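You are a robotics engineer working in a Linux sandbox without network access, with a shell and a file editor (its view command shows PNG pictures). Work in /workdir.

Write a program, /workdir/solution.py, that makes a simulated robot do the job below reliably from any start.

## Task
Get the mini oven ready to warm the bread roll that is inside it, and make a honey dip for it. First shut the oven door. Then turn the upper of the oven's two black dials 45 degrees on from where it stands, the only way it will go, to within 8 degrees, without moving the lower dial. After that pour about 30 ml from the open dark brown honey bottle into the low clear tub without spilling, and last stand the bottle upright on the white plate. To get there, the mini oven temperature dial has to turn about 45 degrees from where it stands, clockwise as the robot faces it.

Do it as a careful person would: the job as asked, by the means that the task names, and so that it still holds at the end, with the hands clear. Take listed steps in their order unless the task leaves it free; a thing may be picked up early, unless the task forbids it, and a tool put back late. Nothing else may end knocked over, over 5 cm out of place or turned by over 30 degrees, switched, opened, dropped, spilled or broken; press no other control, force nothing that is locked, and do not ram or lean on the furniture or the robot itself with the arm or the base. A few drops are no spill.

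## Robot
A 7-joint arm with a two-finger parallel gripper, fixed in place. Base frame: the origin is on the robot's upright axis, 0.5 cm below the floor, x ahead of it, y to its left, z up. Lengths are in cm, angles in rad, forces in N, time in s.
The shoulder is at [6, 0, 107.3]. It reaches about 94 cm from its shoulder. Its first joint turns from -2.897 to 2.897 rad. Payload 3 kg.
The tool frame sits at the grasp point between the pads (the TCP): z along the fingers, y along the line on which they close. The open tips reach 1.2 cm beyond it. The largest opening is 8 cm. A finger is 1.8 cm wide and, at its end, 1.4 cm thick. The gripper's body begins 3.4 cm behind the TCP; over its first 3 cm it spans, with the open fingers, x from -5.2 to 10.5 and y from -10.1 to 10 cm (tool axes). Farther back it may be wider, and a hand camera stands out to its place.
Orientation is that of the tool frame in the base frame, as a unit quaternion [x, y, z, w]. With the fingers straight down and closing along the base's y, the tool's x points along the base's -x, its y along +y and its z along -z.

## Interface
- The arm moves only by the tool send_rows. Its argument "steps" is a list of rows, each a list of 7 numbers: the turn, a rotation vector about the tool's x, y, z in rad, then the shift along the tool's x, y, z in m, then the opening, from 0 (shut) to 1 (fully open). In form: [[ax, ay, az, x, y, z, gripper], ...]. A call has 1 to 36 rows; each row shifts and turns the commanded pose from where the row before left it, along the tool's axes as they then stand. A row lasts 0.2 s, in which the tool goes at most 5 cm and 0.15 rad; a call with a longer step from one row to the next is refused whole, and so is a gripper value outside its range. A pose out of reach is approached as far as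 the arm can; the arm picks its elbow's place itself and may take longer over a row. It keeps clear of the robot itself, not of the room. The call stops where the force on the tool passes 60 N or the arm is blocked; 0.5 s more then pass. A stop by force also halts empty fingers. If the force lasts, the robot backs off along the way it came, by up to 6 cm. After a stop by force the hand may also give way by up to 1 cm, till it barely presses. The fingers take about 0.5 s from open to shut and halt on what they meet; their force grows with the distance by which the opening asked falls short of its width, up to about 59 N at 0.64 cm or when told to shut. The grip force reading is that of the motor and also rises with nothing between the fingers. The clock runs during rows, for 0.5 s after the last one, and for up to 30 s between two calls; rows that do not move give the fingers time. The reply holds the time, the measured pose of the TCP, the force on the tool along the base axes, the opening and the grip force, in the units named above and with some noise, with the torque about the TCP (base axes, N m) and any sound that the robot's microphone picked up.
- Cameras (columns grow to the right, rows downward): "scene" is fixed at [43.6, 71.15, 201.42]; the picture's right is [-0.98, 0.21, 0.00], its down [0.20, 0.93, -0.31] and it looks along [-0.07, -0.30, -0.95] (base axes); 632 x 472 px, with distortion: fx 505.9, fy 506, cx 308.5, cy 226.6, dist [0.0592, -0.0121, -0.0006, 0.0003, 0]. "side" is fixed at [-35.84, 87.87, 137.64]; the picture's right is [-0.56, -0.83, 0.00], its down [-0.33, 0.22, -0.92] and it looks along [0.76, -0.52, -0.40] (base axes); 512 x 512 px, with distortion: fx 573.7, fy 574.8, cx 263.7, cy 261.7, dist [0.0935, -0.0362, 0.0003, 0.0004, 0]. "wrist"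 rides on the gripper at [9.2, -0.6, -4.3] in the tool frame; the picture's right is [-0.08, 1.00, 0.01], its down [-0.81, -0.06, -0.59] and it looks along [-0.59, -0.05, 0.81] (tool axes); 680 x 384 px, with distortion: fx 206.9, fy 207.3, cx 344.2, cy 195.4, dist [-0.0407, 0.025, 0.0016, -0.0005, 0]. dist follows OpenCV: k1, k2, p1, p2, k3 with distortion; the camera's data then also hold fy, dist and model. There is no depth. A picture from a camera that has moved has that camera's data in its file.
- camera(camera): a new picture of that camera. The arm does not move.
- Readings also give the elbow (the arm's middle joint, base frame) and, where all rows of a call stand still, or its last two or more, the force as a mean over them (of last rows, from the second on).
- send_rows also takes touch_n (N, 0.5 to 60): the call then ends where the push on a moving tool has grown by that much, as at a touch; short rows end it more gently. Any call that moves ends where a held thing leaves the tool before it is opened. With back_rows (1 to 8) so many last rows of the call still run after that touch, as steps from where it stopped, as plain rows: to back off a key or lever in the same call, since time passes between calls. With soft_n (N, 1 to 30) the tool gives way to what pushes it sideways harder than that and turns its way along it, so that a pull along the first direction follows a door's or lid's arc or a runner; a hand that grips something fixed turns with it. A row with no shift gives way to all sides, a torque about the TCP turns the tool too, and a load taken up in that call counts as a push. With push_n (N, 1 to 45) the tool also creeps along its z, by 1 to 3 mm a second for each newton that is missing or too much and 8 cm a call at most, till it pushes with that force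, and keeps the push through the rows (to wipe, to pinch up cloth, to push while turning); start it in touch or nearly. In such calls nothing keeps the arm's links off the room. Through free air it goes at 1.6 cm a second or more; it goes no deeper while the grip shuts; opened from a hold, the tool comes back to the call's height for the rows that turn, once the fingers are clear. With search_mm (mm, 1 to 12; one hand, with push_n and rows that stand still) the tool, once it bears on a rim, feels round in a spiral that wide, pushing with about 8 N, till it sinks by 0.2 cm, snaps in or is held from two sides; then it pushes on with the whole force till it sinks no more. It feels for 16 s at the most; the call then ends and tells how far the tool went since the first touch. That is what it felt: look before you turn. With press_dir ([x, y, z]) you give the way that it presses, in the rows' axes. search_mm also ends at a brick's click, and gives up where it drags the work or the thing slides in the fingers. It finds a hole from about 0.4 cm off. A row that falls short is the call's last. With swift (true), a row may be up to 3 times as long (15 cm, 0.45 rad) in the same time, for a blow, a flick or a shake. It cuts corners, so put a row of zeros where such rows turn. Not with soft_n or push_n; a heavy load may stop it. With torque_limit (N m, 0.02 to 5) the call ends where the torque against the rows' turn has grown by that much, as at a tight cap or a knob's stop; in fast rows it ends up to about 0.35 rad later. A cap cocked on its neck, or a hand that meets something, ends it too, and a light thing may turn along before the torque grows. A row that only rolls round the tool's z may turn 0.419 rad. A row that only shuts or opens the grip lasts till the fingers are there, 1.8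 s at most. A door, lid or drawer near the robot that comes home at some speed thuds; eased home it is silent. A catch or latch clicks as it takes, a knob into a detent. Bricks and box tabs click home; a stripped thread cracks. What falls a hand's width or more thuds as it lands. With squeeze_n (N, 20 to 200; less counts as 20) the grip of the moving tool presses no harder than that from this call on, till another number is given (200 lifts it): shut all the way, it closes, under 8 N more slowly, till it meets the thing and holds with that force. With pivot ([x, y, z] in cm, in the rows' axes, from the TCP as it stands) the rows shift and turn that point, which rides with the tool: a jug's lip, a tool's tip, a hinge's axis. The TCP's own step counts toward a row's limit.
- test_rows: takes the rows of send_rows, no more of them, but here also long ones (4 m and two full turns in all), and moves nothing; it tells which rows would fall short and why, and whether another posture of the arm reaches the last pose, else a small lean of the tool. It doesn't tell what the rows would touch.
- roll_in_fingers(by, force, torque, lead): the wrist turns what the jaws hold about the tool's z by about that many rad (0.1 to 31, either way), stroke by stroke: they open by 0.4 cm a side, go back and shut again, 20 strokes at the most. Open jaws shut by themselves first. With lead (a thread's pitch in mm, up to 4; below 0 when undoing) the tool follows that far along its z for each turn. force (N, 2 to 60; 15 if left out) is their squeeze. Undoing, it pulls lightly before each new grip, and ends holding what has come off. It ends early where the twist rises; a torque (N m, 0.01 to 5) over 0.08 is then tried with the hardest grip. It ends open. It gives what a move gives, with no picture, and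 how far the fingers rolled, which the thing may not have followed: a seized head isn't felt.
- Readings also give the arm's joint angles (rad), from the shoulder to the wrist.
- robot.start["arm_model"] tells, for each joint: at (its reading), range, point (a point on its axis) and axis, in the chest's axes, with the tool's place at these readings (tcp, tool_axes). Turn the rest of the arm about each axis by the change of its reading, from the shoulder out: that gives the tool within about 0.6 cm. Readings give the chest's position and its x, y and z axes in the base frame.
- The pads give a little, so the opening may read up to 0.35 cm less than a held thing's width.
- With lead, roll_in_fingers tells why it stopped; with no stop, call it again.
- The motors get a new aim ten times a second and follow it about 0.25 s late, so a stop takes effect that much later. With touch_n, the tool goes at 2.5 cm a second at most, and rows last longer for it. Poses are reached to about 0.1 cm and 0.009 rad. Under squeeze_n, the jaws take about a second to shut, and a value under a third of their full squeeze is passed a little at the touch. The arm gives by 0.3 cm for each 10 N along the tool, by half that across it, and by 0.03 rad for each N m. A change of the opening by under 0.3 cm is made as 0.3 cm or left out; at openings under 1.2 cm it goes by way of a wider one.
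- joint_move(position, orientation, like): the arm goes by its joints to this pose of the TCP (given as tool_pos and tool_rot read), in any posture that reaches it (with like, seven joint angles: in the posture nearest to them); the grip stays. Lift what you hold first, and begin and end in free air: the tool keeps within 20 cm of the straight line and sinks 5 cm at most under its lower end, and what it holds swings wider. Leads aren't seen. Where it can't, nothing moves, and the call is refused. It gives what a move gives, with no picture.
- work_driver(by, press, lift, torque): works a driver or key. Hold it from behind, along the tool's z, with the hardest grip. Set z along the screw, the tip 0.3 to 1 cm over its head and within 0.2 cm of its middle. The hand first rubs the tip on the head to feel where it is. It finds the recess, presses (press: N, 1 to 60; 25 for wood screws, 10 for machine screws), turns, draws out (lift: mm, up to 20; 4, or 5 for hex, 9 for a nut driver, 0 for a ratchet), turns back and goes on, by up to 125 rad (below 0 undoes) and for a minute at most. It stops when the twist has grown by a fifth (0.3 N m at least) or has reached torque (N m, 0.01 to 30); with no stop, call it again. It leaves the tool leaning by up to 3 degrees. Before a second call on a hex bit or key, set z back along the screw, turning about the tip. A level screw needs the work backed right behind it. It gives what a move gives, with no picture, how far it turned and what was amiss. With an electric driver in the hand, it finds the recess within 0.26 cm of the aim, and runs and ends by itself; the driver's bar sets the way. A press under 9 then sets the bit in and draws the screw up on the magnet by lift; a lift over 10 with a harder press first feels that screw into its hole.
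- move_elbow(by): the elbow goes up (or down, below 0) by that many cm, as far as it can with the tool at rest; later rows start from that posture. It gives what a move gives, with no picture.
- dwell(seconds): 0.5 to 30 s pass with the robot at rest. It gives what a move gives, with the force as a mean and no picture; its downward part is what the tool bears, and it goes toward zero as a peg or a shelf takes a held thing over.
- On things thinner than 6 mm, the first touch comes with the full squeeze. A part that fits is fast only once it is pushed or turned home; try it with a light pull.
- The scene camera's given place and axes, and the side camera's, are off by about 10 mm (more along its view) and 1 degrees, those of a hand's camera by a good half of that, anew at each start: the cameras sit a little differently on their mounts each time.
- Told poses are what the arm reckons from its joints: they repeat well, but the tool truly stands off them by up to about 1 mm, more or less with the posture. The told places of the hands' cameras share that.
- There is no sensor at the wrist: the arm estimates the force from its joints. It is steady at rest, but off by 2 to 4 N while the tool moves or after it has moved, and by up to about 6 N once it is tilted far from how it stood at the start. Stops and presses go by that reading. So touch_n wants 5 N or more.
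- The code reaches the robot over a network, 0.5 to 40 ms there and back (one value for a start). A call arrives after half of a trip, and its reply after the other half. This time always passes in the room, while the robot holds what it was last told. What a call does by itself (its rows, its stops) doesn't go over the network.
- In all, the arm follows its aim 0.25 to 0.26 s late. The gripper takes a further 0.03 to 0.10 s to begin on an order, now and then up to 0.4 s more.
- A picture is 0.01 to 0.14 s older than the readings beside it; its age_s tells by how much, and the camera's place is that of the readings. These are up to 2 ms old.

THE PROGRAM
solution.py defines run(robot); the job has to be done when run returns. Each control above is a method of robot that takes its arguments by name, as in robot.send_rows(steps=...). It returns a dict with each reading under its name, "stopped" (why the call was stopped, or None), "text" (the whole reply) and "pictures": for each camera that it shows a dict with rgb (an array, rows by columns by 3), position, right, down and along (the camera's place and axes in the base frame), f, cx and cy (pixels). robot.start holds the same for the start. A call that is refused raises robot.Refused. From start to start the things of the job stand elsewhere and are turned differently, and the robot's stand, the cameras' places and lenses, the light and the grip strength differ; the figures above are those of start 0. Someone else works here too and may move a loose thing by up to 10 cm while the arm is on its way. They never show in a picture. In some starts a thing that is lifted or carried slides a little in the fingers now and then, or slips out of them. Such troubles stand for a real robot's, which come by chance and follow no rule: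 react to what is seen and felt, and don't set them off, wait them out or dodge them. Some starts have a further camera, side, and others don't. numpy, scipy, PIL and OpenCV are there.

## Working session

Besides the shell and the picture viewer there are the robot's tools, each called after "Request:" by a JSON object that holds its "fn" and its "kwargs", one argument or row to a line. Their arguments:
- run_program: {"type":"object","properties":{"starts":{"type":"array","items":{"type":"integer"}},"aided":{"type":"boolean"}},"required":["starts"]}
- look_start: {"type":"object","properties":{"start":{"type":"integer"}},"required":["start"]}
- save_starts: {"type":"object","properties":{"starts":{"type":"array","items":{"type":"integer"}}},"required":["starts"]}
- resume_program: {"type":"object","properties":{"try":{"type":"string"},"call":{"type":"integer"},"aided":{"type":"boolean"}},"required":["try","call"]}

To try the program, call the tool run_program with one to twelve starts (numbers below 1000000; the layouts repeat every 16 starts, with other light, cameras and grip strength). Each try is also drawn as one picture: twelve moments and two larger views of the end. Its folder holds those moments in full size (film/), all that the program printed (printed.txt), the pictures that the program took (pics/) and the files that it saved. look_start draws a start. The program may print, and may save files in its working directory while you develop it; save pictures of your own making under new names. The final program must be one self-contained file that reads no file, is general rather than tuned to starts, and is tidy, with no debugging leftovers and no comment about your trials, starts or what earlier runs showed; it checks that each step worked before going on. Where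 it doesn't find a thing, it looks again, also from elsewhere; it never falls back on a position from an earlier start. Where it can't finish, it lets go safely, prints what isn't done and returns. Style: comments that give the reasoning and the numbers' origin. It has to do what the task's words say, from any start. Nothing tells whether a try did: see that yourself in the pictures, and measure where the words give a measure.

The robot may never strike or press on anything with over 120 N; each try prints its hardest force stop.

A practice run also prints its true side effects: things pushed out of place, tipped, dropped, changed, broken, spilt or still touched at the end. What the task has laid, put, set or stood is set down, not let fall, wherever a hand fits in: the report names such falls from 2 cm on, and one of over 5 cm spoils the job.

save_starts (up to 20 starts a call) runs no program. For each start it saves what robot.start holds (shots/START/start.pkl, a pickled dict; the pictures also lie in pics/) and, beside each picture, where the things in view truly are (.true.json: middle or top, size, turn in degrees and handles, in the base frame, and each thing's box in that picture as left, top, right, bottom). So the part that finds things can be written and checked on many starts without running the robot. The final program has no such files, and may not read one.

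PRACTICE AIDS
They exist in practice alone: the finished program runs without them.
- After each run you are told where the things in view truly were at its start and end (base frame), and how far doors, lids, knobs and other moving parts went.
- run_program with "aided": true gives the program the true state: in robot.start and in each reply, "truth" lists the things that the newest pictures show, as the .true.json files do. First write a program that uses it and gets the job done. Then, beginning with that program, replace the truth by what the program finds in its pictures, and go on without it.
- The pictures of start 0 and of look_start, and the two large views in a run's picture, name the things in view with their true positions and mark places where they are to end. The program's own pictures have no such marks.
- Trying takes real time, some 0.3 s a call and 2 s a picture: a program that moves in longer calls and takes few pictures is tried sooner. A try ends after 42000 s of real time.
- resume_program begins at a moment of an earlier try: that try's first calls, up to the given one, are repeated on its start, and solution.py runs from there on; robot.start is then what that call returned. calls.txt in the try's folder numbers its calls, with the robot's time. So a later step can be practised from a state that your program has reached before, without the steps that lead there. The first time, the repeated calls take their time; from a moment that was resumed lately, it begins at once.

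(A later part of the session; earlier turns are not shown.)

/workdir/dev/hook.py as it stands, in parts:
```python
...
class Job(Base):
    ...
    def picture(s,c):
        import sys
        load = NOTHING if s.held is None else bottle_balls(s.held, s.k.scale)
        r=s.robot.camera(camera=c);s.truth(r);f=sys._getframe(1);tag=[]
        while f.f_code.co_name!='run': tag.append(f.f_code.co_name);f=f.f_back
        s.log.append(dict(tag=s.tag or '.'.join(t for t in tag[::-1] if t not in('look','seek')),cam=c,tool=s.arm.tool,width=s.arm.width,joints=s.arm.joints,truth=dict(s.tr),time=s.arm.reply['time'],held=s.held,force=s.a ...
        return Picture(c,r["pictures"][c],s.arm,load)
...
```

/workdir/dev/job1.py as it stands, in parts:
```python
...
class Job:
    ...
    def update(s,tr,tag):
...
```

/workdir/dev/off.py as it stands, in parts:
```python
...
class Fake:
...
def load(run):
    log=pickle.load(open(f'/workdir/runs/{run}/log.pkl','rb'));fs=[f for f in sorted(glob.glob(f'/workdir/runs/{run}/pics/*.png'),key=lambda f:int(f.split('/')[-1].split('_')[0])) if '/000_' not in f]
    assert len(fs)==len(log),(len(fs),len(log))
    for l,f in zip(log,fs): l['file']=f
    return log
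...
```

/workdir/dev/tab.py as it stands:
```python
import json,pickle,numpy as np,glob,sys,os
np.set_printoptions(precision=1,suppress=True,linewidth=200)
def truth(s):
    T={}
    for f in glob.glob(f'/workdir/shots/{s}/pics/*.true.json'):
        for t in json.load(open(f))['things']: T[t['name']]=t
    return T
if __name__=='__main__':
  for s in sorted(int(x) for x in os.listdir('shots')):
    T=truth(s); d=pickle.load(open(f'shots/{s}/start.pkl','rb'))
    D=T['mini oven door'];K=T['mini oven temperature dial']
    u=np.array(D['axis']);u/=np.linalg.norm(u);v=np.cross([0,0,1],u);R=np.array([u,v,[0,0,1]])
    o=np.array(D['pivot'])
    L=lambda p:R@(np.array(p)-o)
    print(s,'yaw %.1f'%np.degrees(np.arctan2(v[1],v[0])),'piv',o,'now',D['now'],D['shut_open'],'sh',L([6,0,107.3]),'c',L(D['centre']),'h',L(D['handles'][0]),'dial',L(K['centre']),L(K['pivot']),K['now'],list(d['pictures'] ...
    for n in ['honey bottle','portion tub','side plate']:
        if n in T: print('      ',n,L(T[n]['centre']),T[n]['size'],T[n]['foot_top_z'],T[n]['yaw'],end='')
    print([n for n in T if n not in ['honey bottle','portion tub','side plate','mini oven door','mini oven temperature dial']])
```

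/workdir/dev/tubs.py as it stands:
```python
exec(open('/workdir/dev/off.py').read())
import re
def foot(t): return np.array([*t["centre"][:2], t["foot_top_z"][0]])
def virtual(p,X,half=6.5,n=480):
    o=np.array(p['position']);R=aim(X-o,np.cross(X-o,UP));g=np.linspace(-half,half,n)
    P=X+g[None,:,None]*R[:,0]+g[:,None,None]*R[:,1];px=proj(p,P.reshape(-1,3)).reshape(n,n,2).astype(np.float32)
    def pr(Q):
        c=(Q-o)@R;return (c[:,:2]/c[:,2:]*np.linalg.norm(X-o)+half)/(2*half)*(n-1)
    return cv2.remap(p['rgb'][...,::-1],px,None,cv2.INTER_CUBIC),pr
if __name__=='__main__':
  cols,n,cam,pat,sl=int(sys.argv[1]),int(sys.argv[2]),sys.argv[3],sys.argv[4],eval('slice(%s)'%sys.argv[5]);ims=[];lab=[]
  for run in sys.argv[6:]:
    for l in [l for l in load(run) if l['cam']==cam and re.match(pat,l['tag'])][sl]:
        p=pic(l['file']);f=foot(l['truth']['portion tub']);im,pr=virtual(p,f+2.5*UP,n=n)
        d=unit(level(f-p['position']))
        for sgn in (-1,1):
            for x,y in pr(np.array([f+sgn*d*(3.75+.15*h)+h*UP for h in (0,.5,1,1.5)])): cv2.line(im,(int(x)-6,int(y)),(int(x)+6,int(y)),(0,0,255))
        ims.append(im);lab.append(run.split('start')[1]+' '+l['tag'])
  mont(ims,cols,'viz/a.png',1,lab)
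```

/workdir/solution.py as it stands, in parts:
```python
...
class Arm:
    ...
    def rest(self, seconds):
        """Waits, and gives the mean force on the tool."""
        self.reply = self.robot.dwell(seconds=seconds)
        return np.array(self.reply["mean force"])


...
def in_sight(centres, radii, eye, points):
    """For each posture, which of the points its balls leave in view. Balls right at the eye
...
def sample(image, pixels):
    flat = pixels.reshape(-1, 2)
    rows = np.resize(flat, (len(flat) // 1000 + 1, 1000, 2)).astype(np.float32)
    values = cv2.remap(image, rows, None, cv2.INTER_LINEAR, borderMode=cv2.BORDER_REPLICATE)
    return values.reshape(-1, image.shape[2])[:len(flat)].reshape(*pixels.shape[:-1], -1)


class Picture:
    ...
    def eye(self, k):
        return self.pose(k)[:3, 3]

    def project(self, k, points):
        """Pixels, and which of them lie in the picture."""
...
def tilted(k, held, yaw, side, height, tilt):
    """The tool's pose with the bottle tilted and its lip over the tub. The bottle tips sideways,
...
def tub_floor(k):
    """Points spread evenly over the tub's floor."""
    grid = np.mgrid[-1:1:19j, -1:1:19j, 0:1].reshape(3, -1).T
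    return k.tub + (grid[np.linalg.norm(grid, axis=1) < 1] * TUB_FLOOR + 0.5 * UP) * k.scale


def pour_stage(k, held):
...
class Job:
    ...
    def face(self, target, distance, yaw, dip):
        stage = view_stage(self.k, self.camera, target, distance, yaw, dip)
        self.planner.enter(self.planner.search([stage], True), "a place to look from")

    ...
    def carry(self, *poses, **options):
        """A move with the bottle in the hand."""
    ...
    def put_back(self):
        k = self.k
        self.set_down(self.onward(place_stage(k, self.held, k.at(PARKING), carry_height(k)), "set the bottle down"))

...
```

```bash
cd /workdir && cat src/c1_vision.py src/c2_outlines.py src/c3_finding.py
```

```text
# ---------------------------------------------------------------- seeing

# Things are found by laying their outlines over the pictures. An outline has a row for each
# of its points: the point, the direction in which the line runs, and what is to be seen there.
HIDDEN, EDGE, DARK_LEFT, BRIGHT_LINE, DARK_LINE = range(5)


def sample(image, pixels):
    flat = pixels.reshape(-1, 2)
    rows = np.resize(flat, (len(flat) // 1000 + 1, 1000, 2)).astype(np.float32)
    values = cv2.remap(image, rows, None, cv2.INTER_LINEAR, borderMode=cv2.BORDER_REPLICATE)
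    return values.reshape(-1, image.shape[2])[:len(flat)].reshape(*pixels.shape[:-1], -1)


class Picture:
    def __init__(self, camera, data, arm, load=NOTHING):
        self.camera, self.tool, self.width = camera, arm.tool, arm.width
        self.arm_balls = arm_balls(arm.kin, arm.joints, np.vstack([finger_balls(arm.width), load]))[:2]
        self.told = pose(aim(data["along"], data["right"]), data["position"])
        self.focal, self.centre = np.array([data["f"], data.get("fy", data["f"])]), np.array([data["cx"], data["cy"]])
        self.distortion = data.get("dist", [0] * 5)
        self.rgb = cv2.GaussianBlur(np.asarray(data["rgb"], np.float32), (0, 0), 0.6)
        self.size = np.array(self.rgb.shape[1::-1])

    def pose(self, k):
        off = getattr(k, self.camera)
        return self.told @ pose(rot(off[:3]), off[3:])

    def eye(self, k):
        return self.pose(k)[:3, 3]

    def project(self, k, points):
        """Pixels, and which of them lie in the picture."""
        x, y, z = np.moveaxis(apply(inv(self.pose(k)), points), -1, 0)
        x, y = x / np.maximum(z, 1), y / np.maximum(z, 1)
        k1, k2, p1, p2, k3 = self.distortion
        widest = 1.2 * ((self.size / 2 / self.focal) ** 2).sum()     # the lens model ends near the corners
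        r2 = np.minimum(x * x + y * y, widest)
        radial = 1 + r2 * (k1 + r2 * (k2 + r2 * k3)) + 2 * (p1 * y + p2 * x) * (r2 < widest)
        pixels = np.stack([x * radial + p2 * r2, y * radial + p1 * r2], -1) * self.focal + self.centre
        return pixels, (z > 1) & ((pixels > 2) & (pixels < self.size - 3)).all(-1)

    def grain(self, blur):
        """The direction of the edges around each pixel, as the cosine and sine of twice its angle.
        Its length is near 1 by a lone edge, however faint, and near 0 in clutter or on a blank."""
        shade = np.log(self.rgb + 20)
        gx, gy = (cv2.Sobel(shade, -1, *order, scale=1 / 8) for order in ((1, 0), (0, 1)))
        parts = np.dstack([(gy * gy - gx * gx).mean(2), (-2 * gx * gy).mean(2), (gx * gx + gy * gy).mean(2)])
        parts = cv2.GaussianBlur(parts / np.sqrt(parts[..., 2:] + 1e-4), (0, 0), blur)
        return parts[..., :2] / (parts[..., 2:] + 0.03 / (1 + blur))

    def edges(self, k, outline, reach):
        """Looks across the outline, up to reach pixels, for what should be there. Gives, for its
        points in view, their numbers, the pixels found, the normals, and how clear each is (0 to 1)."""
        points, kind = outline[:, :3], outline[:, 6].astype(int)
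        pixels, inside = self.project(k, points)
        index = np.flatnonzero(inside & (kind != HIDDEN) & in_sight(*self.arm_balls, self.eye(k), points)[0]
                               & ~k.hides(self.eye(k), points))
        pixels = pixels[index]
        along = unit(self.project(k, points[index] + 0.05 * outline[index, 3:6])[0] - pixels)
        right = along[:, ::-1] * (-1, 1)
        steps = np.arange(-reach - 2, reach + 2.1, 0.25)
        profile = np.mean([sample(self.rgb, (pixels + a * along)[:, None] + steps[:, None] * right[:, None])
                           for a in (-1.5, 0, 1.5)], 0) if len(index) else np.empty((0, len(steps), 3))
        before, middle, after = profile[:, :-16], profile[:, 8:-8], profile[:, 16:]
        shade = np.sqrt((before + after).mean(2) / 2 + 20)
        rise = profile[:, 10:-6] - profile[:, 6:-10]
        ridge = (middle - (before + after) / 2).mean(2) / 2
        slope = np.abs(after - before).mean(2) / 8
        strength = np.choose(kind[index, None], [0, np.sqrt((rise ** 2).mean(2)), rise.mean(2),
                                                 ridge - slope, -ridge - slope])
        peak = strength >= ndimage.maximum_filter1d(strength, 7, 1, mode="constant", cval=np.inf)
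        strength = np.where(peak, np.maximum(strength, 0), 0) / shade
        best = (strength * np.exp(-2 * (steps[8:-8] / reach) ** 2)).argmax(1)
        clear = np.clip(strength[np.arange(len(index)), best] / 0.5 - 0.2, 0, 1)
        return index, pixels + steps[8:-8][best, None] * right, right, clear


def fit(k, free, outlines, pictures, reaches=(6, 4, 3)):
    """Shifts the named fields of the kitchen till the outlines lie on the pictures' edges.
    free gives, for each field, how far off it may well be."""
    first = {name: np.array(getattr(k, name), float) for name in free}
    ends = np.cumsum([value.size for value in first.values()])

    def adopt(x):
        for (name, value), part in zip(first.items(), np.split(x, ends)):
            setattr(k, name, value + part.reshape(value.shape) * free[name])

    def outline(picture):
        return np.vstack([draw(k, picture) for draw in outlines])

    def misses(x):
        adopt(x)
        return np.concatenate([((p.project(k, outline(p)[index, :3])[0] - pixels) * normals).sum(1)
                               for p, (index, pixels, normals, _) in zip(pictures, found)])

    x, unity = np.zeros(ends[-1]), np.eye(ends[-1])
    for reach in reaches:
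        found = [p.edges(k, outline(p), reach) for p in pictures]
        clear = np.concatenate([f[3] for f in found])
        miss = misses(x)
        J = np.column_stack([(misses(x + 0.002 * e) - miss) / 0.002 for e in unity])
        step = np.zeros_like(x)
        # Edges that disagree with the rest belong to something else, and count less and less.
        for tolerance in np.geomspace(reach, reach / 5, 12):
            weight = clear / (1 + ((miss + J @ step) / tolerance) ** 2) ** 2
            step = -np.linalg.solve(J.T * weight @ J + unity, J.T @ (weight * miss) + x)
        x = x + step
        adopt(x)


def support(k, draw, pictures):
    """The share of an outline's points in view that lie on an edge; 0 if little of it is in view."""
    hits, count = [], 0
    for p in pictures:
        outline = draw(k, p)
        index, pixels, _, clear = p.edges(k, outline, 4)
        hits.extend(clear * (np.linalg.norm(pixels - p.project(k, outline[index, :3])[0], axis=1) < 1.3))
        count = max(count, (outline[:, 6] != HIDDEN).sum())
    return np.sum(hits) / max(len(hits), 0.6 * count)


def likely_places(k, name, draw, places, pictures, spacing, count):
    """Tries a thing's outline at all the places, which lie about spacing cm apart.
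    Gives (score, place) for the best few that are well apart."""
    middle = places.mean(0)
    trial, scores = replace(k, **{name: middle}), np.zeros(len(places))
    for p in pictures:
        outline = draw(trial, p)
        outline = outline[outline[:, 6] != HIDDEN]
        grain = p.grain(max(1, 0.5 * spacing * p.focal[0] / np.linalg.norm(p.eye(k) - middle)))
        for part in np.array_split(np.arange(len(places)), len(places) // 500 + 1):
            points = outline[:, :3] + places[part, None] - middle
            pixels, inside = p.project(k, points)
            x, y = np.moveaxis(p.project(k, points + 0.05 * outline[:, 3:6])[0] - pixels, -1, 0)
            cos, sin = np.moveaxis(sample(grain, pixels), -1, 0)
            scores[part] += (inside * (cos * (x * x - y * y) + sin * 2 * x * y) / (x * x + y * y + 1e-9)).mean(1)
    best = []
    while len(best) < count and scores.max() > 0:
        best.append((scores.max(), places[scores.argmax()]))
        scores[np.linalg.norm(places - best[-1][1], axis=1) < 3 * spacing] = 0
    return best


def grid(*ranges):
    """All points with their coordinates from the given (first, last, step)."""
    axes = [np.arange(first, last + step / 2, step) for first, last, step in ranges]
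    return np.stack(np.meshgrid(*axes), -1).reshape(-1, len(axes))


# ---------------------------------------------------------------- outlines

def lines(corners, kind, count=8):
    """Points along the lines from corner to corner, leaving out the corners, which are round."""
    part = (np.arange(count)[:, None] + 1) / (count + 1)
    return np.vstack([np.column_stack([a + part * (b - a), np.tile([*unit(b - a), kind], (count, 1))])
                      for a, b in zip(corners, corners[1:])])


def ring(centre, axes, radius, kind, count=40):
    """A circle about the third of the axes, anticlockwise."""
    angle = np.arange(count) * 2 * np.pi / count
    out = np.column_stack([np.cos(angle), np.sin(angle)]) @ axes[:, :2].T
    return np.column_stack([centre + radius * out, np.cross(axes[:, 2], out), np.full(count, kind)])


def drum(far, near, radius, eye, kind, count=24):
    """The silhouette of a cylinder: its far end's half circle, its two sides, and its near end's."""
    axis = unit(near - far)
    axes = aim(axis, eye - near)
    aside = np.dot(eye - near, axes[:, 0])
    cos = min(radius / aside, 1)
    ends = [ring(end, axes, radius, kind, count) for end in (far, near)]
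    front = np.cos(np.arange(count) * 2 * np.pi / count) > cos
    ends[0][~front, 6], ends[1][front, 6] = HIDDEN, HIDDEN
    a, b = (radius * axes @ (cos, side * np.sqrt(1 - cos * cos), 0) for side in (1, -1))
    side_kind = kind if cos < 1 else HIDDEN
    return np.vstack([ends[0], lines([far + a, near + a], side_kind, count // 3),
                      lines([near + b, far + b], side_kind, count // 3), ends[1]])


# The oven's edges that show in any light: of its top, the seam in the top, and the dials' panel.
OVEN_EDGES = (([(13, 0.9, 23.35), (-20.9, 0.9, 23.35), (-20.9, 30.5, 23.35)], EDGE),
              ([(-20.9, 30.5, 23.75), (21.9, 30.5, 23.75)], EDGE),
              ([(13.2, 1, 23.5), (13.2, 30.5, 23.5)], EDGE),
              ([(21.9, 30.5, 23.35), (21.9, -0.15, 23.35), (21.9, -0.15, -0.6), (14.6, -0.15, -0.6)], EDGE),
              ([(14.6, -0.15, -0.6), (14.6, -0.15, 23.2)], DARK_LEFT),
              ([(21.9, -0.15, 23.2), (14.6, -0.15, 23.2)], DARK_LEFT))
# The black frame of the shut door and its window, on the inner and on the outer face.
DOOR_INSIDE = (([(-21.45, 0.4, 0), (-21.45, 0.3, 23.35), (13.85, 0.3, 23.35), (13.85, 0.4, 0)], DARK_LEFT),
               ([(10.7, 0.8, 3.45), (-18.75, 0.8, 3.45), (-18.75, 0.7, 20.6), (10.7, 0.7, 20.6)], EDGE),
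               ([(10.65, -0.1, 3.45), (10.65, -0.1, 20.6)], EDGE))
DOOR_OUTSIDE = (([(13.85, -0.5, 23.25), (-21.6, -0.5, 23.25), (-21.6, -0.4, -0.1), (13.85, -0.4, -0.1)], DARK_LEFT),
                ([(10.6, 0.2, 20.6), (10.6, 0.2, 3.8), (-18.5, 0.2, 3.8)], DARK_LEFT))


def oven_outline(k, picture):
    return np.vstack([lines(k.at(corners), kind) for corners, kind in OVEN_EDGES])


def door_outline(k, picture):
    turn = door_turn(k.door)
    side = (k.local(picture.eye(k)) @ turn)[1]
    return np.vstack([lines(k.at(corners @ turn.T), kind if seen else HIDDEN)
                      for edges, seen in ((DOOR_INSIDE, side > 3), (DOOR_OUTSIDE, side < -3))
                      for corners, kind in edges])


def oven_with_door(k, picture):
    return np.vstack([oven_outline(k, picture), door_outline(k, picture)])


def finger_outline(k, picture):
    """The fingers' backs and tips, and the seam beside each black pad."""
    edges = ([(0.9, 2.52, -2.08), (0.9, 1.35, -0.48), (0.9, 1.33, 1.0), (0.9, 0.1, 1.0)],
             [(0.9, 0.81, -0.5), (0.9, 0.81, 1.0)])
    return np.vstack([lines(apply(picture.tool, np.add(corners, (0, picture.width / 2, 0)) * (1, side, 1)), EDGE, 4)
                      for side in (-1, 1) for corners in edges])


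def toaster_outline(k, picture):
    """Its two black slots, the lever's slit, and the dark plinth's front and left side."""
    def slot(left, right):
        return [(left, -7.8, 18.8), (right, -7.8, 18.8), (right, 7.8, 18.8), (left, 7.8, 18.8), (left, -7.8, 18.8)]

    edges = ((slot(-4.4, -1.3), DARK_LEFT), (slot(1.3, 4.4), DARK_LEFT),
             ([(0, -13.3, 6), (0, -13.3, 13)], DARK_LINE),
             ([(5, -13.3, 1), (-5, -13.3, 1)], DARK_LEFT), ([(-8, -10, 1), (-8, 10, 1)], DARK_LEFT))
    return np.vstack([lines(k.at(k.local(k.toaster) + np.multiply(corners, k.toaster_size)), kind, 6)
                      for corners, kind in edges])


def tub_outline(k, picture):
    """Its white rim, and the fainter rim of its floor."""
    return np.vstack([ring(k.tub + 5.9 * k.scale * UP, np.eye(3), 4.85 * k.scale, BRIGHT_LINE),
                      ring(k.tub + 0.2 * k.scale * UP, np.eye(3), 3.8 * k.scale, EDGE, 20)])


def plate_outline(k, picture):
    return ring(k.plate + 1.85 * k.scale * UP, np.eye(3), PLATE_RADIUS * k.scale, EDGE)


def bottle_outline(k, picture):
    foot, shoulder, collar, lip = k.bottle + np.outer((0.4, 11.9, 15.3, BOTTLE_HEIGHT), UP) * k.scale
    neck = drum(collar, lip, NECK_RADIUS * k.scale, picture.eye(k), EDGE, 12)
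    return np.vstack([drum(foot, shoulder, 3.7 * k.scale, picture.eye(k), EDGE), neck[12:]])


# ---------------------------------------------------------------- finding things

OVEN_FREEDOM = dict(hinge=3.0, yaw=0.05, door=3.0)
# The cameras are told to be about 1 cm and 1 degree off, the hand's by half of that.
CAMERA_FREEDOM = dict(wrist=(0.01, 0.01, 0.01, 0.7, 0.7, 0.7), scene=(0.02, 0.02, 0.02, 2, 2, 3))


def room_direction(k, picture, height):
    """The direction, up to quarter turns, along which most level edges of the room run."""
    points = grid((-50, 140, 0.5), (-90, 140, 0.5), (height, height, 1))
    pixels, inside = picture.project(k, points)
    points, pixels = points[inside], pixels[inside]
    cos, sin = sample(picture.grain(2), pixels).T
    angle = np.arctan2(sin, cos) / 2
    stretch = np.stack([picture.project(k, points + step)[0] - pixels for step in np.eye(3)[:2]], -1)
    x, y = np.linalg.solve(stretch, np.stack([np.cos(angle), np.sin(angle)], -1)[..., None])[..., 0].T
    votes = np.bincount(np.round(np.degrees(np.arctan2(y, x))).astype(int) % 90, (cos ** 2 + sin ** 2) ** 2, 90)
    return np.radians(ndimage.gaussian_filter1d(votes, 1.5, mode="wrap").argmax())


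def spot_oven(k, picture, shoulder):
    """Finds the oven roughly in the scene picture, anywhere within reach and facing the robot."""
    places = shoulder + grid((-30, 104, 2), (-104, 104, 2), (-32, -8, 8))
    distance = np.linalg.norm(places - shoulder, axis=1)
    places = places[picture.project(k, places)[1] & (distance > 40) & (distance < 105)]
    direction = room_direction(k, picture, shoulder[2] - 20)
    for door in (88.0, 70.0, 50.0, 30.0):
        trials = []
        for yaw in direction + np.arange(4) * np.pi / 2:
            ahead = places[unit(level(places - shoulder)) @ (-np.sin(yaw), np.cos(yaw), 0) > 0.3]
            if len(ahead):
                guess = replace(k, yaw=yaw, door=door)
                trials += [replace(guess, hinge=place)
                           for _, place in likely_places(guess, "hinge", oven_with_door, ahead, [picture], 2, 6)]
        if adopt_best(k, trials, OVEN_FREEDOM, oven_with_door, [picture], 0.62):
            return True
    return False


def adopt_best(k, trials, free, draw, pictures, least, looks_right=None):
    """Fits each trial kitchen, and makes the best supported one k's own if it is good enough."""
    for trial in trials:
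        fit(trial, free, [draw], pictures, (8, 5, 4, 3))
    trials = [trial for trial in trials if looks_right is None or looks_right(trial, pictures)]
    scores = [support(trial, draw, pictures) for trial in trials]
    DEBUG.append((draw.__name__, scores, trials))
    if max(scores, default=0) < least:
        return False
    vars(k).update(vars(trials[np.argmax(scores)]))
    return True


def find(k, name, draw, places, spacing, pictures, free, least, looks_right=None):
    trials = [replace(k, **{name: place}) for _, place in likely_places(k, name, draw, places, pictures, spacing, 6)]
    return adopt_best(k, trials, free, draw, pictures, least, looks_right)


def colours(k, points, pictures):
    """The colours at those of the points that are in view, each against its picture's median colour."""
    found = [np.empty((0, 3))]
    for p in pictures:
        pixels, inside = p.project(k, points)
        seen = inside & in_sight(*p.arm_balls, p.eye(k), points)[0] & ~k.hides(p.eye(k), points)
        found.append((sample(p.rgb, pixels)[seen] + 5) / (np.median(p.rgb[::4, ::4], (0, 1)) + 5))
    return np.vstack(found)


def plate_is_white(k, pictures):
    rim = colours(k, ring(k.plate + 1.5 * UP, np.eye(3), 0.85 * PLATE_RADIUS * k.scale, EDGE)[:, :3], pictures)
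    DEBUG.append(('white', np.median(rim.min(1) / rim.max(1)), np.median(rim)))
    return len(rim) > 10 and np.median(rim.min(1) / rim.max(1)) > 0.75 and np.median(rim) > 0.9


def bottle_is_brown(k, pictures):
    """It stands free, and its wall is dark and, where no label or mirror image covers it, reddish."""
    wall = colours(k, np.vstack([ring(k.bottle + h * k.scale * UP, np.eye(3), r * k.scale, EDGE, 16)[:, :3]
                                 for h, r in ((4, 3.5), (8, 3.5), (11.5, 3.5), (12.5, 3.2), (16.5, 1.3))]), pictures)
    if len(wall) < 10 or k.gap(k.bottle + 10 * UP, ("bottle", "others")) < BODY_RADIUS - 1.5:
        return False
    DEBUG.append(('brown', np.percentile(wall[:, 1], 30), np.percentile(wall[:, 0] / wall[:, 1], 80)))
    return np.percentile(wall[:, 1], 30) < 0.6 and np.percentile(wall[:, 0] / wall[:, 1], 80) > 1.2


def around(k, place, reach, spacing):
    return place + grid((-reach, reach, spacing), (-reach, reach, spacing), (0, 0, 1)) @ k.oven[:3, :3].T


def find_fingers(k, pictures):
    """Where the hand camera sits, roughly: at the shift that puts the white fingers and their black pads right."""
    shifts = grid(*[(-2.1, 2.1, 0.15)] * 3)
    white, black = [(1.07, -0.3), (1.07, 0.7), (1.6, -1.3), (2.0, -2.0)], [(0.55, -0.3), (0.55, 0.75)] * 2
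    contrast = 0
    for p in pictures:
        marks = apply(p.tool, [(0.9, side * (p.width / 2 + y), z) for y, z in white + black for side in (-1, 1)])
        pixels = p.project(Kitchen(), marks - (shifts @ p.told[:3, :3].T)[:, None])[0]
        contrast += sample(cv2.GaussianBlur(p.rgb, (0, 0), 3), pixels).mean(2) @ np.repeat((1, -1), 8)
    k.wrist = np.r_[0, 0, 0, shifts[contrast.argmax()]]
    fit(k, dict(wrist=(0, 0, 0, 0.5, 0.5, 0.5)), [finger_outline], pictures, (8, 6, 4))


def find_oven(k, pictures):
    """From a rough place, which may be 6 cm off."""
    places = k.hinge + grid(*[(-7, 7, 1)] * 3)
    return find(k, "hinge", oven_with_door, places, 1, pictures, OVEN_FREEDOM, 0.5)


def find_door(k, pictures):
    return adopt_best(k, [replace(k, door=angle) for angle in range(0, 91, 4)], dict(door=2), door_outline, pictures, 0.4)


def find_plate(k, pictures):
    if k.plate is None:
        places, free = k.at(grid((32, 100, 1.5), (-12, 24, 1.5), (-12, 8, 2))), 2.0
    else:
        places, free = around(k, k.plate, 12, 1.5), (2, 2, 0)
    return find(k, "plate", plate_outline, places, 1.5, pictures, dict(plate=free), 0.45, plate_is_white)


def find_tub(k, pictures):
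    top = k.local(k.plate)[2]
    places = k.at(grid((30, 75, 0.7), (-16, 8, 0.7), (top, top, 1))) if k.tub is None else around(k, k.tub, 12, 0.7)
    return find(k, "tub", tub_outline, places, 0.7, pictures, dict(tub=(1, 1, 0)), 0.25)


def find_toaster(k, pictures):
    top = k.local(k.plate)[2]
    places = k.at(grid((32, 60, 1), (6, 30, 1), (top, top, 1)))
    sized = [replace(k, toaster_size=np.full(3, size)) for size in np.arange(0.84, 1.21, 0.04)]
    trials = [replace(guess, toaster=place) for guess in sized
              for _, place in likely_places(guess, "toaster", toaster_outline, places, pictures, 1, 1)]
    return adopt_best(k, trials, dict(toaster=(1, 1, 0), toaster_size=0.05), toaster_outline, pictures, 0.45)


def find_bottle(k, pictures):
    """The silhouette depends on the side it is seen from, so a wide stretch is searched patch by patch."""
    if k.bottle is None:
        patches = k.at(grid((-20, 55, 12.5), (-10, 3, 12.5), (0, 0, 1)))
    else:
        patches = around(k, k.bottle, 10, 10)
    unknown = replace(k, bottle=None)
    found = sorted((best for patch in patches for best in likely_places(
        unknown, "bottle", bottle_outline, k.ground(around(k, patch, 6.3, 0.7)), pictures, 0.7, 3)), key=lambda b: -b[0])
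    return adopt_best(k, [replace(k, bottle=place) for _, place in found[:10]], dict(bottle=(1, 1, 0)),
                      bottle_outline, pictures, 0.45, bottle_is_brown)


def bottle_is_there(k, pictures):
    """A last look from close by, where the hand hides much of it: it fails if the bottle shows elsewhere."""
    now = replace(k)
    return not find_bottle(now, pictures) or np.linalg.norm(now.bottle - k.bottle) < 1


def dial_angle(k, picture, centre):
    """Degrees clockwise from the top at which a dial's mark stands, or None if it can't be made out.
    The dial is only some 30 pixels wide, so it is drawn finely (drum, fin, white mark), blurred like
    the picture, and turned and shifted till the drawing explains the picture best."""
    fine, half = 8, int(3.2 * picture.focal[0] / np.linalg.norm(picture.eye(k) - k.at(centre)))
    pixel, inside = picture.project(k, k.at(centre - (0, DIAL_DRUM, 0)))
    corner = np.round(pixel) - half
    seen = sample(picture.rgb, corner + grid(*[(0, 2 * half - 1, 1)] * 2)).mean(1)
    round_part = [(DIAL_RADIUS * np.cos(a), y, DIAL_RADIUS * np.sin(a)) for a in np.arange(32) / 5 for y in (0, -DIAL_DRUM)]
    fin = list(itertools.product((-0.37, 0.37), (-DIAL_DRUM, -DIAL_FIN), (-1.42, 1.42)))
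    mark = list(itertools.product((-0.13, 0.13), (-DIAL_FIN,), (0.25, 1.4)))

    def unexplained(x):
        layers = np.zeros((2, 2 * half * fine, 2 * half * fine), np.float32)
        for layer, part in ((0, round_part), (0, fin), (1, mark)):
            pixels = picture.project(k, k.at(centre + part @ rot([0, x[0], 0]).T))[0] - corner + 10 * x[1:]
            cv2.fillConvexPoly(layers[layer], cv2.convexHull(np.int32((pixels + 0.5) * fine)), 1)
        drawn = [cv2.GaussianBlur(cv2.resize(layer, (2 * half,) * 2, interpolation=cv2.INTER_AREA), (0, 0), 1.1)
                 for layer in layers]
        basis = np.column_stack([np.ones(len(seen)), grid(*[(0, 2 * half - 1, 1)] * 2)] + [d.ravel() for d in drawn])
        return np.var(seen - basis @ np.linalg.lstsq(basis, seen, rcond=None)[0]) / (np.var(seen) + 1e-6)

    rough = min(grid((-np.pi, np.pi, 0.2), (-0.2, 0.2, 0.2), (-0.2, 0.2, 0.2)), key=unexplained)
    best = minimize(unexplained, rough, method="Nelder-Mead",
                    options=dict(initial_simplex=np.vstack([rough, rough + 0.1 * np.eye(3)]), xatol=0.003))
    DEBUG.append(best.fun)
    return np.degrees(best.x[0]) if inside and best.fun < 0.35 else None
DEBUG=[]
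```

```bash
cd /workdir && cat dev/off.py dev/p6.py dev/tubs2.py dev/show.py dev/mont.py dev/mk.sh; ls runs; cat runs/013_start0/printed.txt; ls runs/013_start0
```

```text
# offline harness: loads src + e4 helpers
import sys,glob,pickle,time
sys.path.insert(0,'/workdir/dev')
for f in sorted(glob.glob('/workdir/src/*.py')): exec(compile(open(f).read(),f,'exec'))
import tab
np.set_printoptions(precision=2, suppress=True, linewidth=200)
def true_kitchen(tr):
    D=tr["mini oven door"];u = unit(D["axis"]);f = lambda t: np.array([*t["centre"][:2], t["foot_top_z"][0]])
    k=Kitchen(np.array(D["pivot"]),np.arctan2(u[1],u[0]), tr["side plate"]["size"][0] / 20, D['now'], f(tr["honey bottle"]), f(tr["portion tub"]), f(tr["side plate"]))
    k.toaster=k.at([43.3,16.2,k.local(k.tub)[2]]);return k
class Fake:
    def __init__(s,n): s.start=pickle.load(open(f'/workdir/shots/{n}/start.pkl','rb'))
def setup(n):
    arm=Arm(Fake(n));k=true_kitchen(tab.truth(n));return arm,k,Planner(arm,k)
def put(arm,q):
    R,p=arm.kin.forward(q)[:2];arm.reply=dict(arm.reply,**{"joint angles":list(q),"tool_pos":p[0],"tool_rot":Rotation.from_matrix(R[0]).as_quat()})
from mont import mont
def proj(p,X):
    T=pose(aim(p['along'],p['right']),p['position']);K=np.array([[p['f'],0,p['cx']],[0,p['fy'],p['cy']],[0,0,1]])
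    return cv2.projectPoints(apply(inv(T),np.atleast_2d(X)),np.zeros(3),np.zeros(3),K,np.array(p['dist'],float))[0][:,0]
import json
def pic(f):
    d=json.load(open(f[:-4]+'.json'));d['rgb']=cv2.imread(f)[...,::-1].copy();d['file']=f;return d
def load(run):
    log=pickle.load(open(f'/workdir/runs/{run}/log.pkl','rb'));fs=[f for f in sorted(glob.glob(f'/workdir/runs/{run}/pics/*.png'),key=lambda f:int(f.split('/')[-1].split('_')[0])) if '/000_' not in f]
    assert len(fs)==len(log),(len(fs),len(log))
    for l,f in zip(log,fs): l['file']=f
    return log
RUNS=['010_start1','010_start3','010_start7']+['011_start%d'%i for i in (2,4,5,6,8,9,10,11,13,14,15)]
def Pic(l):
    n=int(l['file'].split('start')[1].split('/')[0]);arm=Arm(Fake(n if os.path.exists(f'/workdir/shots/{n}') else n%16));T=l['tool']
    q=np.array(l['joints']) if 'joints' in l else arm.kin.solve(arm.joints[None],T[None,:3,:3],T[None,:3,3],60)[0][0]
    arm.reply=dict(arm.reply,**{"joint angles":list(q),"tool_pos":T[:3,3],"tool_rot":Rotation.from_matrix(T[:3,:3]).as_quat(),'width':l['width']})
    p=Picture(l['cam'],pic(l['file']),arm);p.tag=l['tag']
    if 'joints' not in l: b=np.vstack([WRIST,HAND,finger_balls(l['width'])]);p.arm_balls=(apply(T,b[:,:3])[None],b[:,3])
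    return p
import os
def first(log,tag,cam='wrist'):
    return next((l for l in log if l['tag']==tag and l['cam']==cam),None)
def draw(k,p,outlines,z=2,reach=3,gamma=.7):
    im=cv2.resize((255*(p.rgb[...,::-1]/255)**gamma).astype(np.uint8),None,fx=z,fy=z,interpolation=cv2.INTER_CUBIC)
    for o in outlines:
        O=o(k,p);i,px,n,c=p.edges(k,O,reach);m=p.project(k,O[i,:3])[0]
        for a,b,w in zip(m,px,c): cv2.circle(im,tuple(((a+.5)*z-.5).round().astype(int).tolist()),1,(0,255,0) if w>.4 and np.linalg.norm(a-b)<1.3 else (0,0,255),-1)
    return im
exec(open('/workdir/dev/off.py').read())
np.set_printoptions(precision=1);exec(open("/workdir/dev/why.py").read())
def least(P,q,way,legs):
    L=np.array([9,9,9.]);q=q[None]
    orig=P.room
    def room(q,leg):
        nonlocal L
        r=orig(q,leg);L=np.minimum(L,r[0]);return r
    P.room=room;q,c=P.follow(q,np.array([way.poses]),legs);P.room=orig;return q[0],L
def do(name,stagesets,swing=True):
    t=time.time();plans=sorted([p+(st[0][1],) for st in stagesets for p in P.search(st,swing)],key=lambda p:p[0])
    if not plans: print("|",name,"NONE",end=" ");[why(P,st,swing) for st in stagesets];return None
    c,q,w,legs=plans[0];q,L=least(P,q,w,legs);put(arm,q)
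    if name[0]!='v' and name not in('park','door'): print('|',name,'%.1f'%L[0],(w.detail[0].pitch,w.detail[1]) if name in('pick','waist') else w.detail,end=' ')
    return w
for n in map(int,sys.argv[1:]):
    arm,k,P=setup(n);print('\n',n,end=' ')
    p=arm.reply['pictures']['wrist'];cam=inv(arm.tool)@pose(aim(p['along'],p['right']),p['position'])
    V=lambda t,d,y,dip:do('view',[[view_stage(k,cam,t,d,y,dip)]])
    V(k.at([30,-5,5]),45,0,80);V(k.tub,30,-10,55);V(k.at([8,-5,8]),38,0,45)
    do('door',[[door_stage(k)]]);k.door=0
    V(k.at(DIAL),24,0,45)
    foot=k.at(PARKING);h=foot[2]+1.5
    w=do('pick',[[pick_stage(k,g,h),place_stage(k,g.held(k),foot,h)] for g in NECK_GRIPS])
    if w: do('park',[[place_stage(k,w.detail[0].held(k),foot,h)]],False)
    k.bottle=foot
    V(k.at(DIAL),24,0,45)
    do('dial',[[dial_stage(k,45)]])
    V(k.at(DIAL),24,0,45)
    h=carry_height(k);g=WAIST_GRIP;held=g.held(k)
    w=do('waist',[[pick_stage(k,g,h),pour_stage(k,held)]])
    if w:
        q0=arm.joints
        w=do('pour',[[pour_stage(k,held)]],False)
        load=bottle_balls(held,k.scale);q,_=P.follow(q0[None],np.array([w.poses]),[Leg(load,('bottle',))]*7);print('vis',int(100*P.in_sight(q,load,tub_floor(k)).mean()),end=' ')
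        do('park',[[place_stage(k,held,foot,h)]],False);V(k.tub,25,-10,70)
        do('pick',[[pick_stage(k,g,h),place_stage(k,g.held(k),k.plate+.5*UP,h)] for g in NECK_GRIPS])
__name__='x';exec(open('/workdir/dev/tubs.py').read())
cols,n,cam,pat,sl=int(sys.argv[1]),int(sys.argv[2]),sys.argv[3],sys.argv[4],eval('slice(%s)'%sys.argv[5]);ims=[];lab=[]
for run in sys.argv[6:]:
    for l in [l for l in load(run) if re.match(cam,l['cam']) and re.match(pat,l['tag'])][sl]:
        k=Kitchen(**l['k']);p=Pic(l);o=p.eye(k);X=k.tub+2*UP;R=aim(X-o,np.cross(X-o,UP) if l['cam']=='wrist' else k.oven[:3,0]);g=np.linspace(-7,7,n)
        im=sample(pic(l['file'])['rgb'][...,::-1].copy(),p.project(k,X+g[None,:,None]*R[:,0]+g[:,None,None]*R[:,1])[0]).copy()
        Q=ring(k.tub+.5*UP,np.eye(3),3.6*k.scale,0,12)[:,:3];c=(Q-o)@R
        for x,y in (c[:,:2]/c[:,2:]*np.linalg.norm(X-o)+7)/14*(n-1): cv2.circle(im,(int(x),int(y)),1,(0,0,255),-1)
        cv2.putText(im,run.split('start')[1]+' '+l['tag'][-14:],(2,12),0,.45,(255,0,0));ims.append(im)
mont(ims,cols,'viz/a.png')
exec(open('/workdir/dev/off.py').read())
import re
cols,scale,cam,pat,sl=int(sys.argv[1]),float(sys.argv[2]),sys.argv[3],sys.argv[4],eval('slice(%s)'%sys.argv[5])
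ims=[];lab=[]
for run in sys.argv[6:]:
    for l in [l for l in load(run) if l['cam']==cam and re.match(pat,l['tag'])][sl]: ims.append(cv2.imread(l['file']));lab.append(run.split('start')[1]+' '+l['tag'])
mont(ims,cols,'viz/a.png',scale,lab)
import sys,cv2,numpy as np
def mont(ims,cols,out,scale=1,labels=None):
    ims=[cv2.resize(i,None,fx=scale,fy=scale,interpolation=cv2.INTER_AREA if scale<1 else cv2.INTER_CUBIC) for i in ims]
    h=max(i.shape[0] for i in ims);w=max(i.shape[1] for i in ims)
    rows=(len(ims)+cols-1)//cols
    M=np.zeros((rows*h,cols*w,3),np.uint8)
    for k,i in enumerate(ims):
        r,c=divmod(k,cols)
        M[r*h:r*h+i.shape[0],c*w:c*w+i.shape[1]]=i
        if labels: cv2.putText(M,str(labels[k]),(c*w+5,r*h+20),0,0.7,(0,255,255),2)
    cv2.imwrite(out,M)
if __name__=='__main__':
    out,cols,scale=sys.argv[1],int(sys.argv[2]),float(sys.argv[3])
    fs=sys.argv[4:]
    mont([cv2.imread(f) for f in fs],cols,out,scale,[f.replace('pics/','').replace('shots/','').replace('tries/','')[-28:-4] for f in fs])
002_start0
003_start0
004_start0
005_start0
006_start0
007_start0
007_start3
007_start6
007_start7
009_start0
010_start1
010_start3
010_start7
011_start10
011_start11
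011_start13
011_start14
011_start15
011_start2
011_start3
011_start4
011_start5
011_start6
011_start8
011_start9
012_start0
012_start1
012_start11
012_start7
013_start0
87.5 0 10 21 21 23 23 24 22 21 20 20 23 | 45 66 67 67 67 67 67 67 67 67 67 -2.6
88.0 0 -1 0 5 5 4 4 3 4 2 1 -1 | 67 67 67 67 67 67 67 67 -2.1
88.5 0 13 23 23 22 24 24 23 23 23 22 22 | 67 67 67 67 67 67 67 67 67 67 67 67 -2.68
89.0 0 -1 0 -1 0 -2 -3 -2 -5 -5 -7 -7 | 67 67 67 67 67 67 67 67 -2.87
89.5 0 -1 1 0 0 -2 -5 -4 -5 -7 -6 -4 | 67 67 67 67 67 67 67 67 -1.98
90.0 0 -1 1 3 5 1 1 0 2 1 2 0 | 67 67 67 67 67 67 67 67 -1.36
90.5 0 0 -1 -1 -1 -1 0 0 -2 -1 -1 -2 | 67 67 67 67 67 67 67 67 -2.34
91.0 0 0 -2 -2 -1 -2 -4 -7 -6 -5 -8 -11 | 67 67 67 67 67 67 67 67 -3.85
91.5 0 -1 -3 -2 -1 -1 -1 1 2 0 -1 0 | 67 67 67 67 67 67 67 67 -1.95
92.0 0 3 2 2 2 1 -1 -4 -1 0 0 0 | 67 67 67 67 67 67 67 67 -2.36
92.5 0 -2 -1 2 2 4 6 7 6 5 6 4 | 67 67 67 67 67 67 67 67 67 67 67 67 -1.86
93.0 0 2 3 4 6 4 6 8 7 6 5 3 | 67 67 67 67 67 67 67 67 67 67 67 67 -1.2
93.5 0 23 45 64 71 71 73 72 72 73 74 72 | 85 100 100 100 100 100 100 100 100 100 100 100 -2.19
94.5 0 16 21 19 20 21 20 20 19 19 18 21 | 100 100 100 100 100 100 100 100 100 100 100 100 -1.09
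calls.txt
dev.txt
film
film.png
log.pkl
pics
printed.txt
solution.pycat: dev/mk.sh: No such file or directory
```

```bash
cd /workdir && cut -c1-110 runs/013_start0/calls.txt | sed -n 84,112p; cat runs/013_start0/dev.txt | sed -n 40,75p; grep -n "resume\|arm_model" dev/e*.py | head; python3 -c "
exec(open('dev/off.py').read())
l=load('013_start0');print(l[-1]['truth']['portion tub'],l[-1]['truth']['honey bottle'])"
```

```text
84 142.0 s send_rows
85 143.0 s dwell
86 144.1 s dwell
87 145.1 s dwell
88 145.1 s camera
89 145.8 s send_rows
90 146.8 s dwell
91 147.8 s dwell
92 148.8 s dwell
93 148.8 s camera
94 149.5 s send_rows
95 150.5 s dwell
96 151.5 s dwell
97 152.5 s dwell
98 152.5 s camera
99 153.3 s send_rows
100 154.3 s dwell
101 155.3 s dwell
102 156.3 s dwell
103 156.3 s camera
104 157.0 s send_rows
105 158.0 s dwell
106 159.0 s dwell
107 160.0 s dwell
108 160.0 s camera
109 160.7 s send_rows
110 161.7 s dwell
111 162.8 s dwell
112 163.8 s dwell
find_bottle 27 True 0.73/0.45 [ -0.1 -10.   -2.2] [ 1.  0. -2.]
  jaws 7.36 /s 7.14 15.4 [1.8, 1.5, 1.3]
  jaws 7.11 /s 6.90 57.2 [1.7, 1.7, 1.8]
onward pour (-90, -1, 18)
find_tub 28 True 0.52/0.34 [ 39.7 -10.3   1.9] [ 1. -2.  0.]
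81.5 0 -1 1 | 0 -2.96
82.0 0 1 1 | 0 -2.48
82.5 0 -1 0 | 0 -2.9
83.0 0 1 2 | 0 -1.73
83.5 0 -2 0 | 0 -1.11
84.0 0 0 1 | 0 -3.14
84.5 0 -2 0 | 0 -2.7
85.0 0 1 -1 | 0 -2.0
85.5 0 1 2 | 0 -2.32
86.0 0 -1 -2 | 0 -1.04
86.5 0 3 4 | 0 -1.81
87.0 0 4 6 | 0 -1.07
onward set the bottle down 0
find_bottle 179 True 0.81/0.49 [ 0.1 -9.8 -2.2] [ 1. -0. -2.]
  swing dev 0.07 len 1.30 t 3.6
  swing dev 0.03 len 1.05 t 2.3
find_bottle 183 True 0.78/0.49 [ 0.  -9.8 -2.2] [ 0. -1. -2.]
  swing dev 0.07 len 0.45 t 2.6
find_plate 185 True 0.93/0.25 [65.9  2.5  1.9] [ 1. -1.  0.]
find_tub 185 True 0.50/0.24 [ 39.6 -10.3   1.9] [-0. -2.  0.]
  swing dev 0.02 len 0.72 t 8.4
approach the bottle (Grip(pitch=30, low=15.3, opening=7.0, short=0.0, flipped=False, width=3.17), 0) 405.2
find_bottle 187 True 0.90/0.57 [ 0.1 -9.8 -2.2] [ 1. -0. -2.]
find_bottle 189 True 0.72/0.00 [ 0.1 -9.9 -2.2] [ 1. -1. -2.]
  jaws 3.26 /s 3.16 16.9 [-0.5, 1.8, 1.6]
  jaws 3.23 /s 3.13 57.7 [-0.8, 1.2, 2.2]
onward the plate -45
find_plate 191 True 0.81/0.24 [65.9  2.5  1.9] [ 2. -1.  0.]
onward the plate -45
  swing dev 0.04 len 3.53 t 6.0
find_plate 193 True 0.91/0.32 [65.9  2.5  1.9] [ 1. -1.  0.]
{'name': 'portion tub', 'centre': [48.5, 38.9, 92.7], 'size': [10.3, 10.0, 6.2], 'yaw': -37.0, 'tilt': 0, 'foot_top_z': [89.6, 95.8]} {'name': 'honey bottle', 'centre': [76.9, 29.1, 99.4], 'size': [8.0, 7.8, 18.1], 'yaw': 136.0, 'tilt': 0, 'foot_top_z': [90.3, 108.4]}
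```

```bash
cd /workdir && sed -n 66,84p runs/013_start0/calls.txt | tr '\n' ';'
```

```text
66 117.0 s send_rows;67 118.3 s send_rows;68 118.4 s camera;69 118.4 s camera;70 121.5 s send_rows;71 123.0 s send_rows;72 124.2 s send_rows;73 126.9 s send_rows;74 127.2 s camera;75 134.8 s send_rows;76 134.8 s camera;77 136.3 s send_rows;78 137.6 s send_rows;79 138.3 s send_rows;80 139.3 s dwell;81 140.3 s dwell;82 141.3 s dwell;83 141.3 s camera;84 142.0 s send_rows;
```

```bash
cd /workdir && cat > dev/mkres.py <<'E'
# mkres.py run logindex expfile : builds solution.py for resume_program with state embedded
exec(open('/workdir/dev/off.py').read())
import base64,zlib
run,idx,exp=sys.argv[1],int(sys.argv[2]),sys.argv[3]
l=pickle.load(open(f'runs/{run}/log.pkl','rb'))[idx];n=int(run.split('start')[1])
st=pickle.load(open(f'runs/{run}/start.pkl','rb')) if os.path.exists(f'runs/{run}/start.pkl') else Fake(n).start
for p in st['pictures'].values(): p.pop('rgb',None)
blob=base64.b64encode(zlib.compress(json.dumps((st,l),default=lambda a:a.tolist()).encode())).decode()
src=''.join(open(f).read() for f in sorted(glob.glob('src/*.py')))+open('dev/hook.py').read()
src+=f'''
import base64,zlib,json
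def resumed(robot):
    st,l=json.loads(zlib.decompress(base64.b64decode("{blob}")))
    now=dict(robot.start);robot.start.update(st);s=Job(robot);s.arm.reply=now
    vars(s.k).update({{a:np.array(b) if isinstance(b,list) else b for a,b in l['k'].items()}});s.held=None if l['held'] is None else np.array(l['held'])
    s.arm.opening=0 if s.held is not None else 1
    return s
'''+open(exp).read()+'''
def base_run(robot): experiment(resumed(robot))
'''
open('solution.py','w').write(src);print(l['tag'])
E
cat > dev/xa.py <<'E'
import time
STEP,BACK=1.0,0
def endviews(s):
    for v in ((20,-20,75),(20,-45,12)):
        with suppress(Trouble): s.face(s.k.tub,*v);s.tag='end';s.picture('wrist');s.tag=''
def experiment(s):
    arm,k=s.arm,s.k;seen=replace(k);det=(-90,-1,18);T=lambda a:tilted(k,s.held,*det,a)
    w=[w for w in pour_stage(k,s.held)[0] if w.detail==det][0]
    col=lambda p:np.log(sample(p.rgb,p.project(k,tub_floor(seen))[0])+2)@(0,1,-1)
    s.tag='ref';ref=np.median(col(s.picture('scene')))
    def amount(tag):
        s.tag=tag;p=s.picture('scene');v=in_sight(*p.arm_balls,p.eye(k),tub_floor(k))[0];return np.mean((col(p)-ref>.2)[v])
    s.carry(T(65),T(75),step=2);s.carry(T(81),turn=.03);a=81;V=0
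    while a<100 and V<.97:
        a+=STEP
        if BACK: s.carry(T(a-BACK),T(a))
        else: s.carry(T(a))
        f=[arm.reply['force'][2]];A=[amount(f'rest {a} 0')]
        for i in range(1,4):
            f.append(arm.rest(.5)[2]);V=amount(f'rest {a} {i}');A.append(V)
            if V<.03: break
        print(a,*(100*(np.array(f)-f[1])).round().astype(int),'|',*(100*np.array(A)).round().astype(int))
    s.carry(T(75),T(65),turn=.13);arm.rest(3);print(amount('settled'));s.tag=''
    s.carry(*w.poses[-5:],step=1.5);s.put_back();endviews(s)
E
python3 dev/mkres.py 013_start0 28 dev/xa.py
```

```text
tilt50
```

Request:
{"fn": "resume_program", "kwargs": {
  "try": "013_start0",
  "call": 75,
  "aided": true
}}

```text
start 0: the program ran to its end; ended at 205 s after 96 calls; force stops 0; side effects: none; picture: runs/014_start0/film.png
truly, at the start (base frame, cm): mini oven door middle [15.4, 68.9, 88.3], turned to 88.0 degrees (shut 0.0, open 88.0); mini oven temperature dial middle [39.1, 60.8, 105.3], turned to 0.0 degrees (shut 0.0, open 270.0); honey bottle middle [38.0, 50.1, 94.7], turned 160.0 degrees; portion tub middle [48.5, 38.9, 92.7], turned -37.0 degrees; side plate middle [76.9, 29.2, 90.7], turned 52.0 degrees
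truly, at the end (base frame, cm): mini oven door middle [24.1, 77.7, 100.3], turned to -0.0 degrees (shut 0.0, open 88.0); mini oven temperature dial middle [39.1, 60.8, 105.3], turned to 44.3 degrees (shut 0.0, open 270.0); honey bottle middle [19.7, 67.8, 94.7], turned -179.0 degrees; portion tub middle [48.5, 38.9, 92.7], turned -37.0 degrees; side plate middle [76.9, 29.2, 90.7], turned 52.0 degrees; mini oven timer dial middle [39.1, 60.8, 95.2], turned to -0.0 degrees (shut 0.0, open 270.0); toaster cancel button middle [57.6, 47.1, 93.6], slid to -0.0 (shut 0.0, open 0.2); toaster browning dial middle [61.6, 42.6, 93.6], turned to 100.0 degrees (shut 0.0, open 250.0); toaster lever middle [67.7, 53.1, 102.6], slid to -0.0 (shut 0.0, open 7.8); toaster middle [70.1, 55.5, 99.4], turned -45.0 degrees
truly, parts that move: mini oven door turns from 0 (shut) to 88 (open) degrees: 88 at the start, -0 to 88 on the way, -0 at the end; mini oven temperature dial turns from 0 (shut) to 270 (open) degrees: 0 at the start, 0 to 44.3 on the way, 44.3 at the end; mini oven timer dial turns from 0 (shut) to 270 (open) degrees: -0 at the start, -0 to -0 on the way, -0 at the end; toaster browning dial turns from 0 (shut) to 250 (open) degrees: 100 at the start, 100 to 100 on the way, 100 at the end; toaster cancel button slides from 0 (shut) to 2 (open) mm: -0 at the start, -0 to -0 on the way, -0 at the end; toaster lever slides from 0 (shut) to 78 (open) mm: -0 at the start, -0 to -0 on the way, -0 at the end
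82.0 -7 0 | 0 0
83.0 -4 0 | 0 0
84.0 -13 0 | 0 0
85.0 33 0 | 0 0
86.0 6 0 | 0 0
87.0 8 0 | 0 0
88.0 3 0 11 20 | 0 15 49 71
89.0 -9 0 0 -1 | 74 74 74 74
90.0 -96 0 6 7 | 74 74 74 74
91.0 4 0 -3 -2 | 74 74 74 74
92.0 8 0 3 3 | 74 74 74 74
93.0 -9 0 0 1 | 74 74 74 74
94.0 -24 0 28 49 | 74 94 100 100
1.0
```

```bash
cd /workdir && ls runs/014_start0/pics | head -5; ls runs/014_start0/pics | wc -l; python3 dev/tubs2.py 7 200 'scene|wrist' 'rest (88|89|90|93.0 3|94)|settled|end' None,None 014_start0
```

```text
095_scene.json
095_scene.png
099_scene.json
099_scene.png
101_scene.json
88
```

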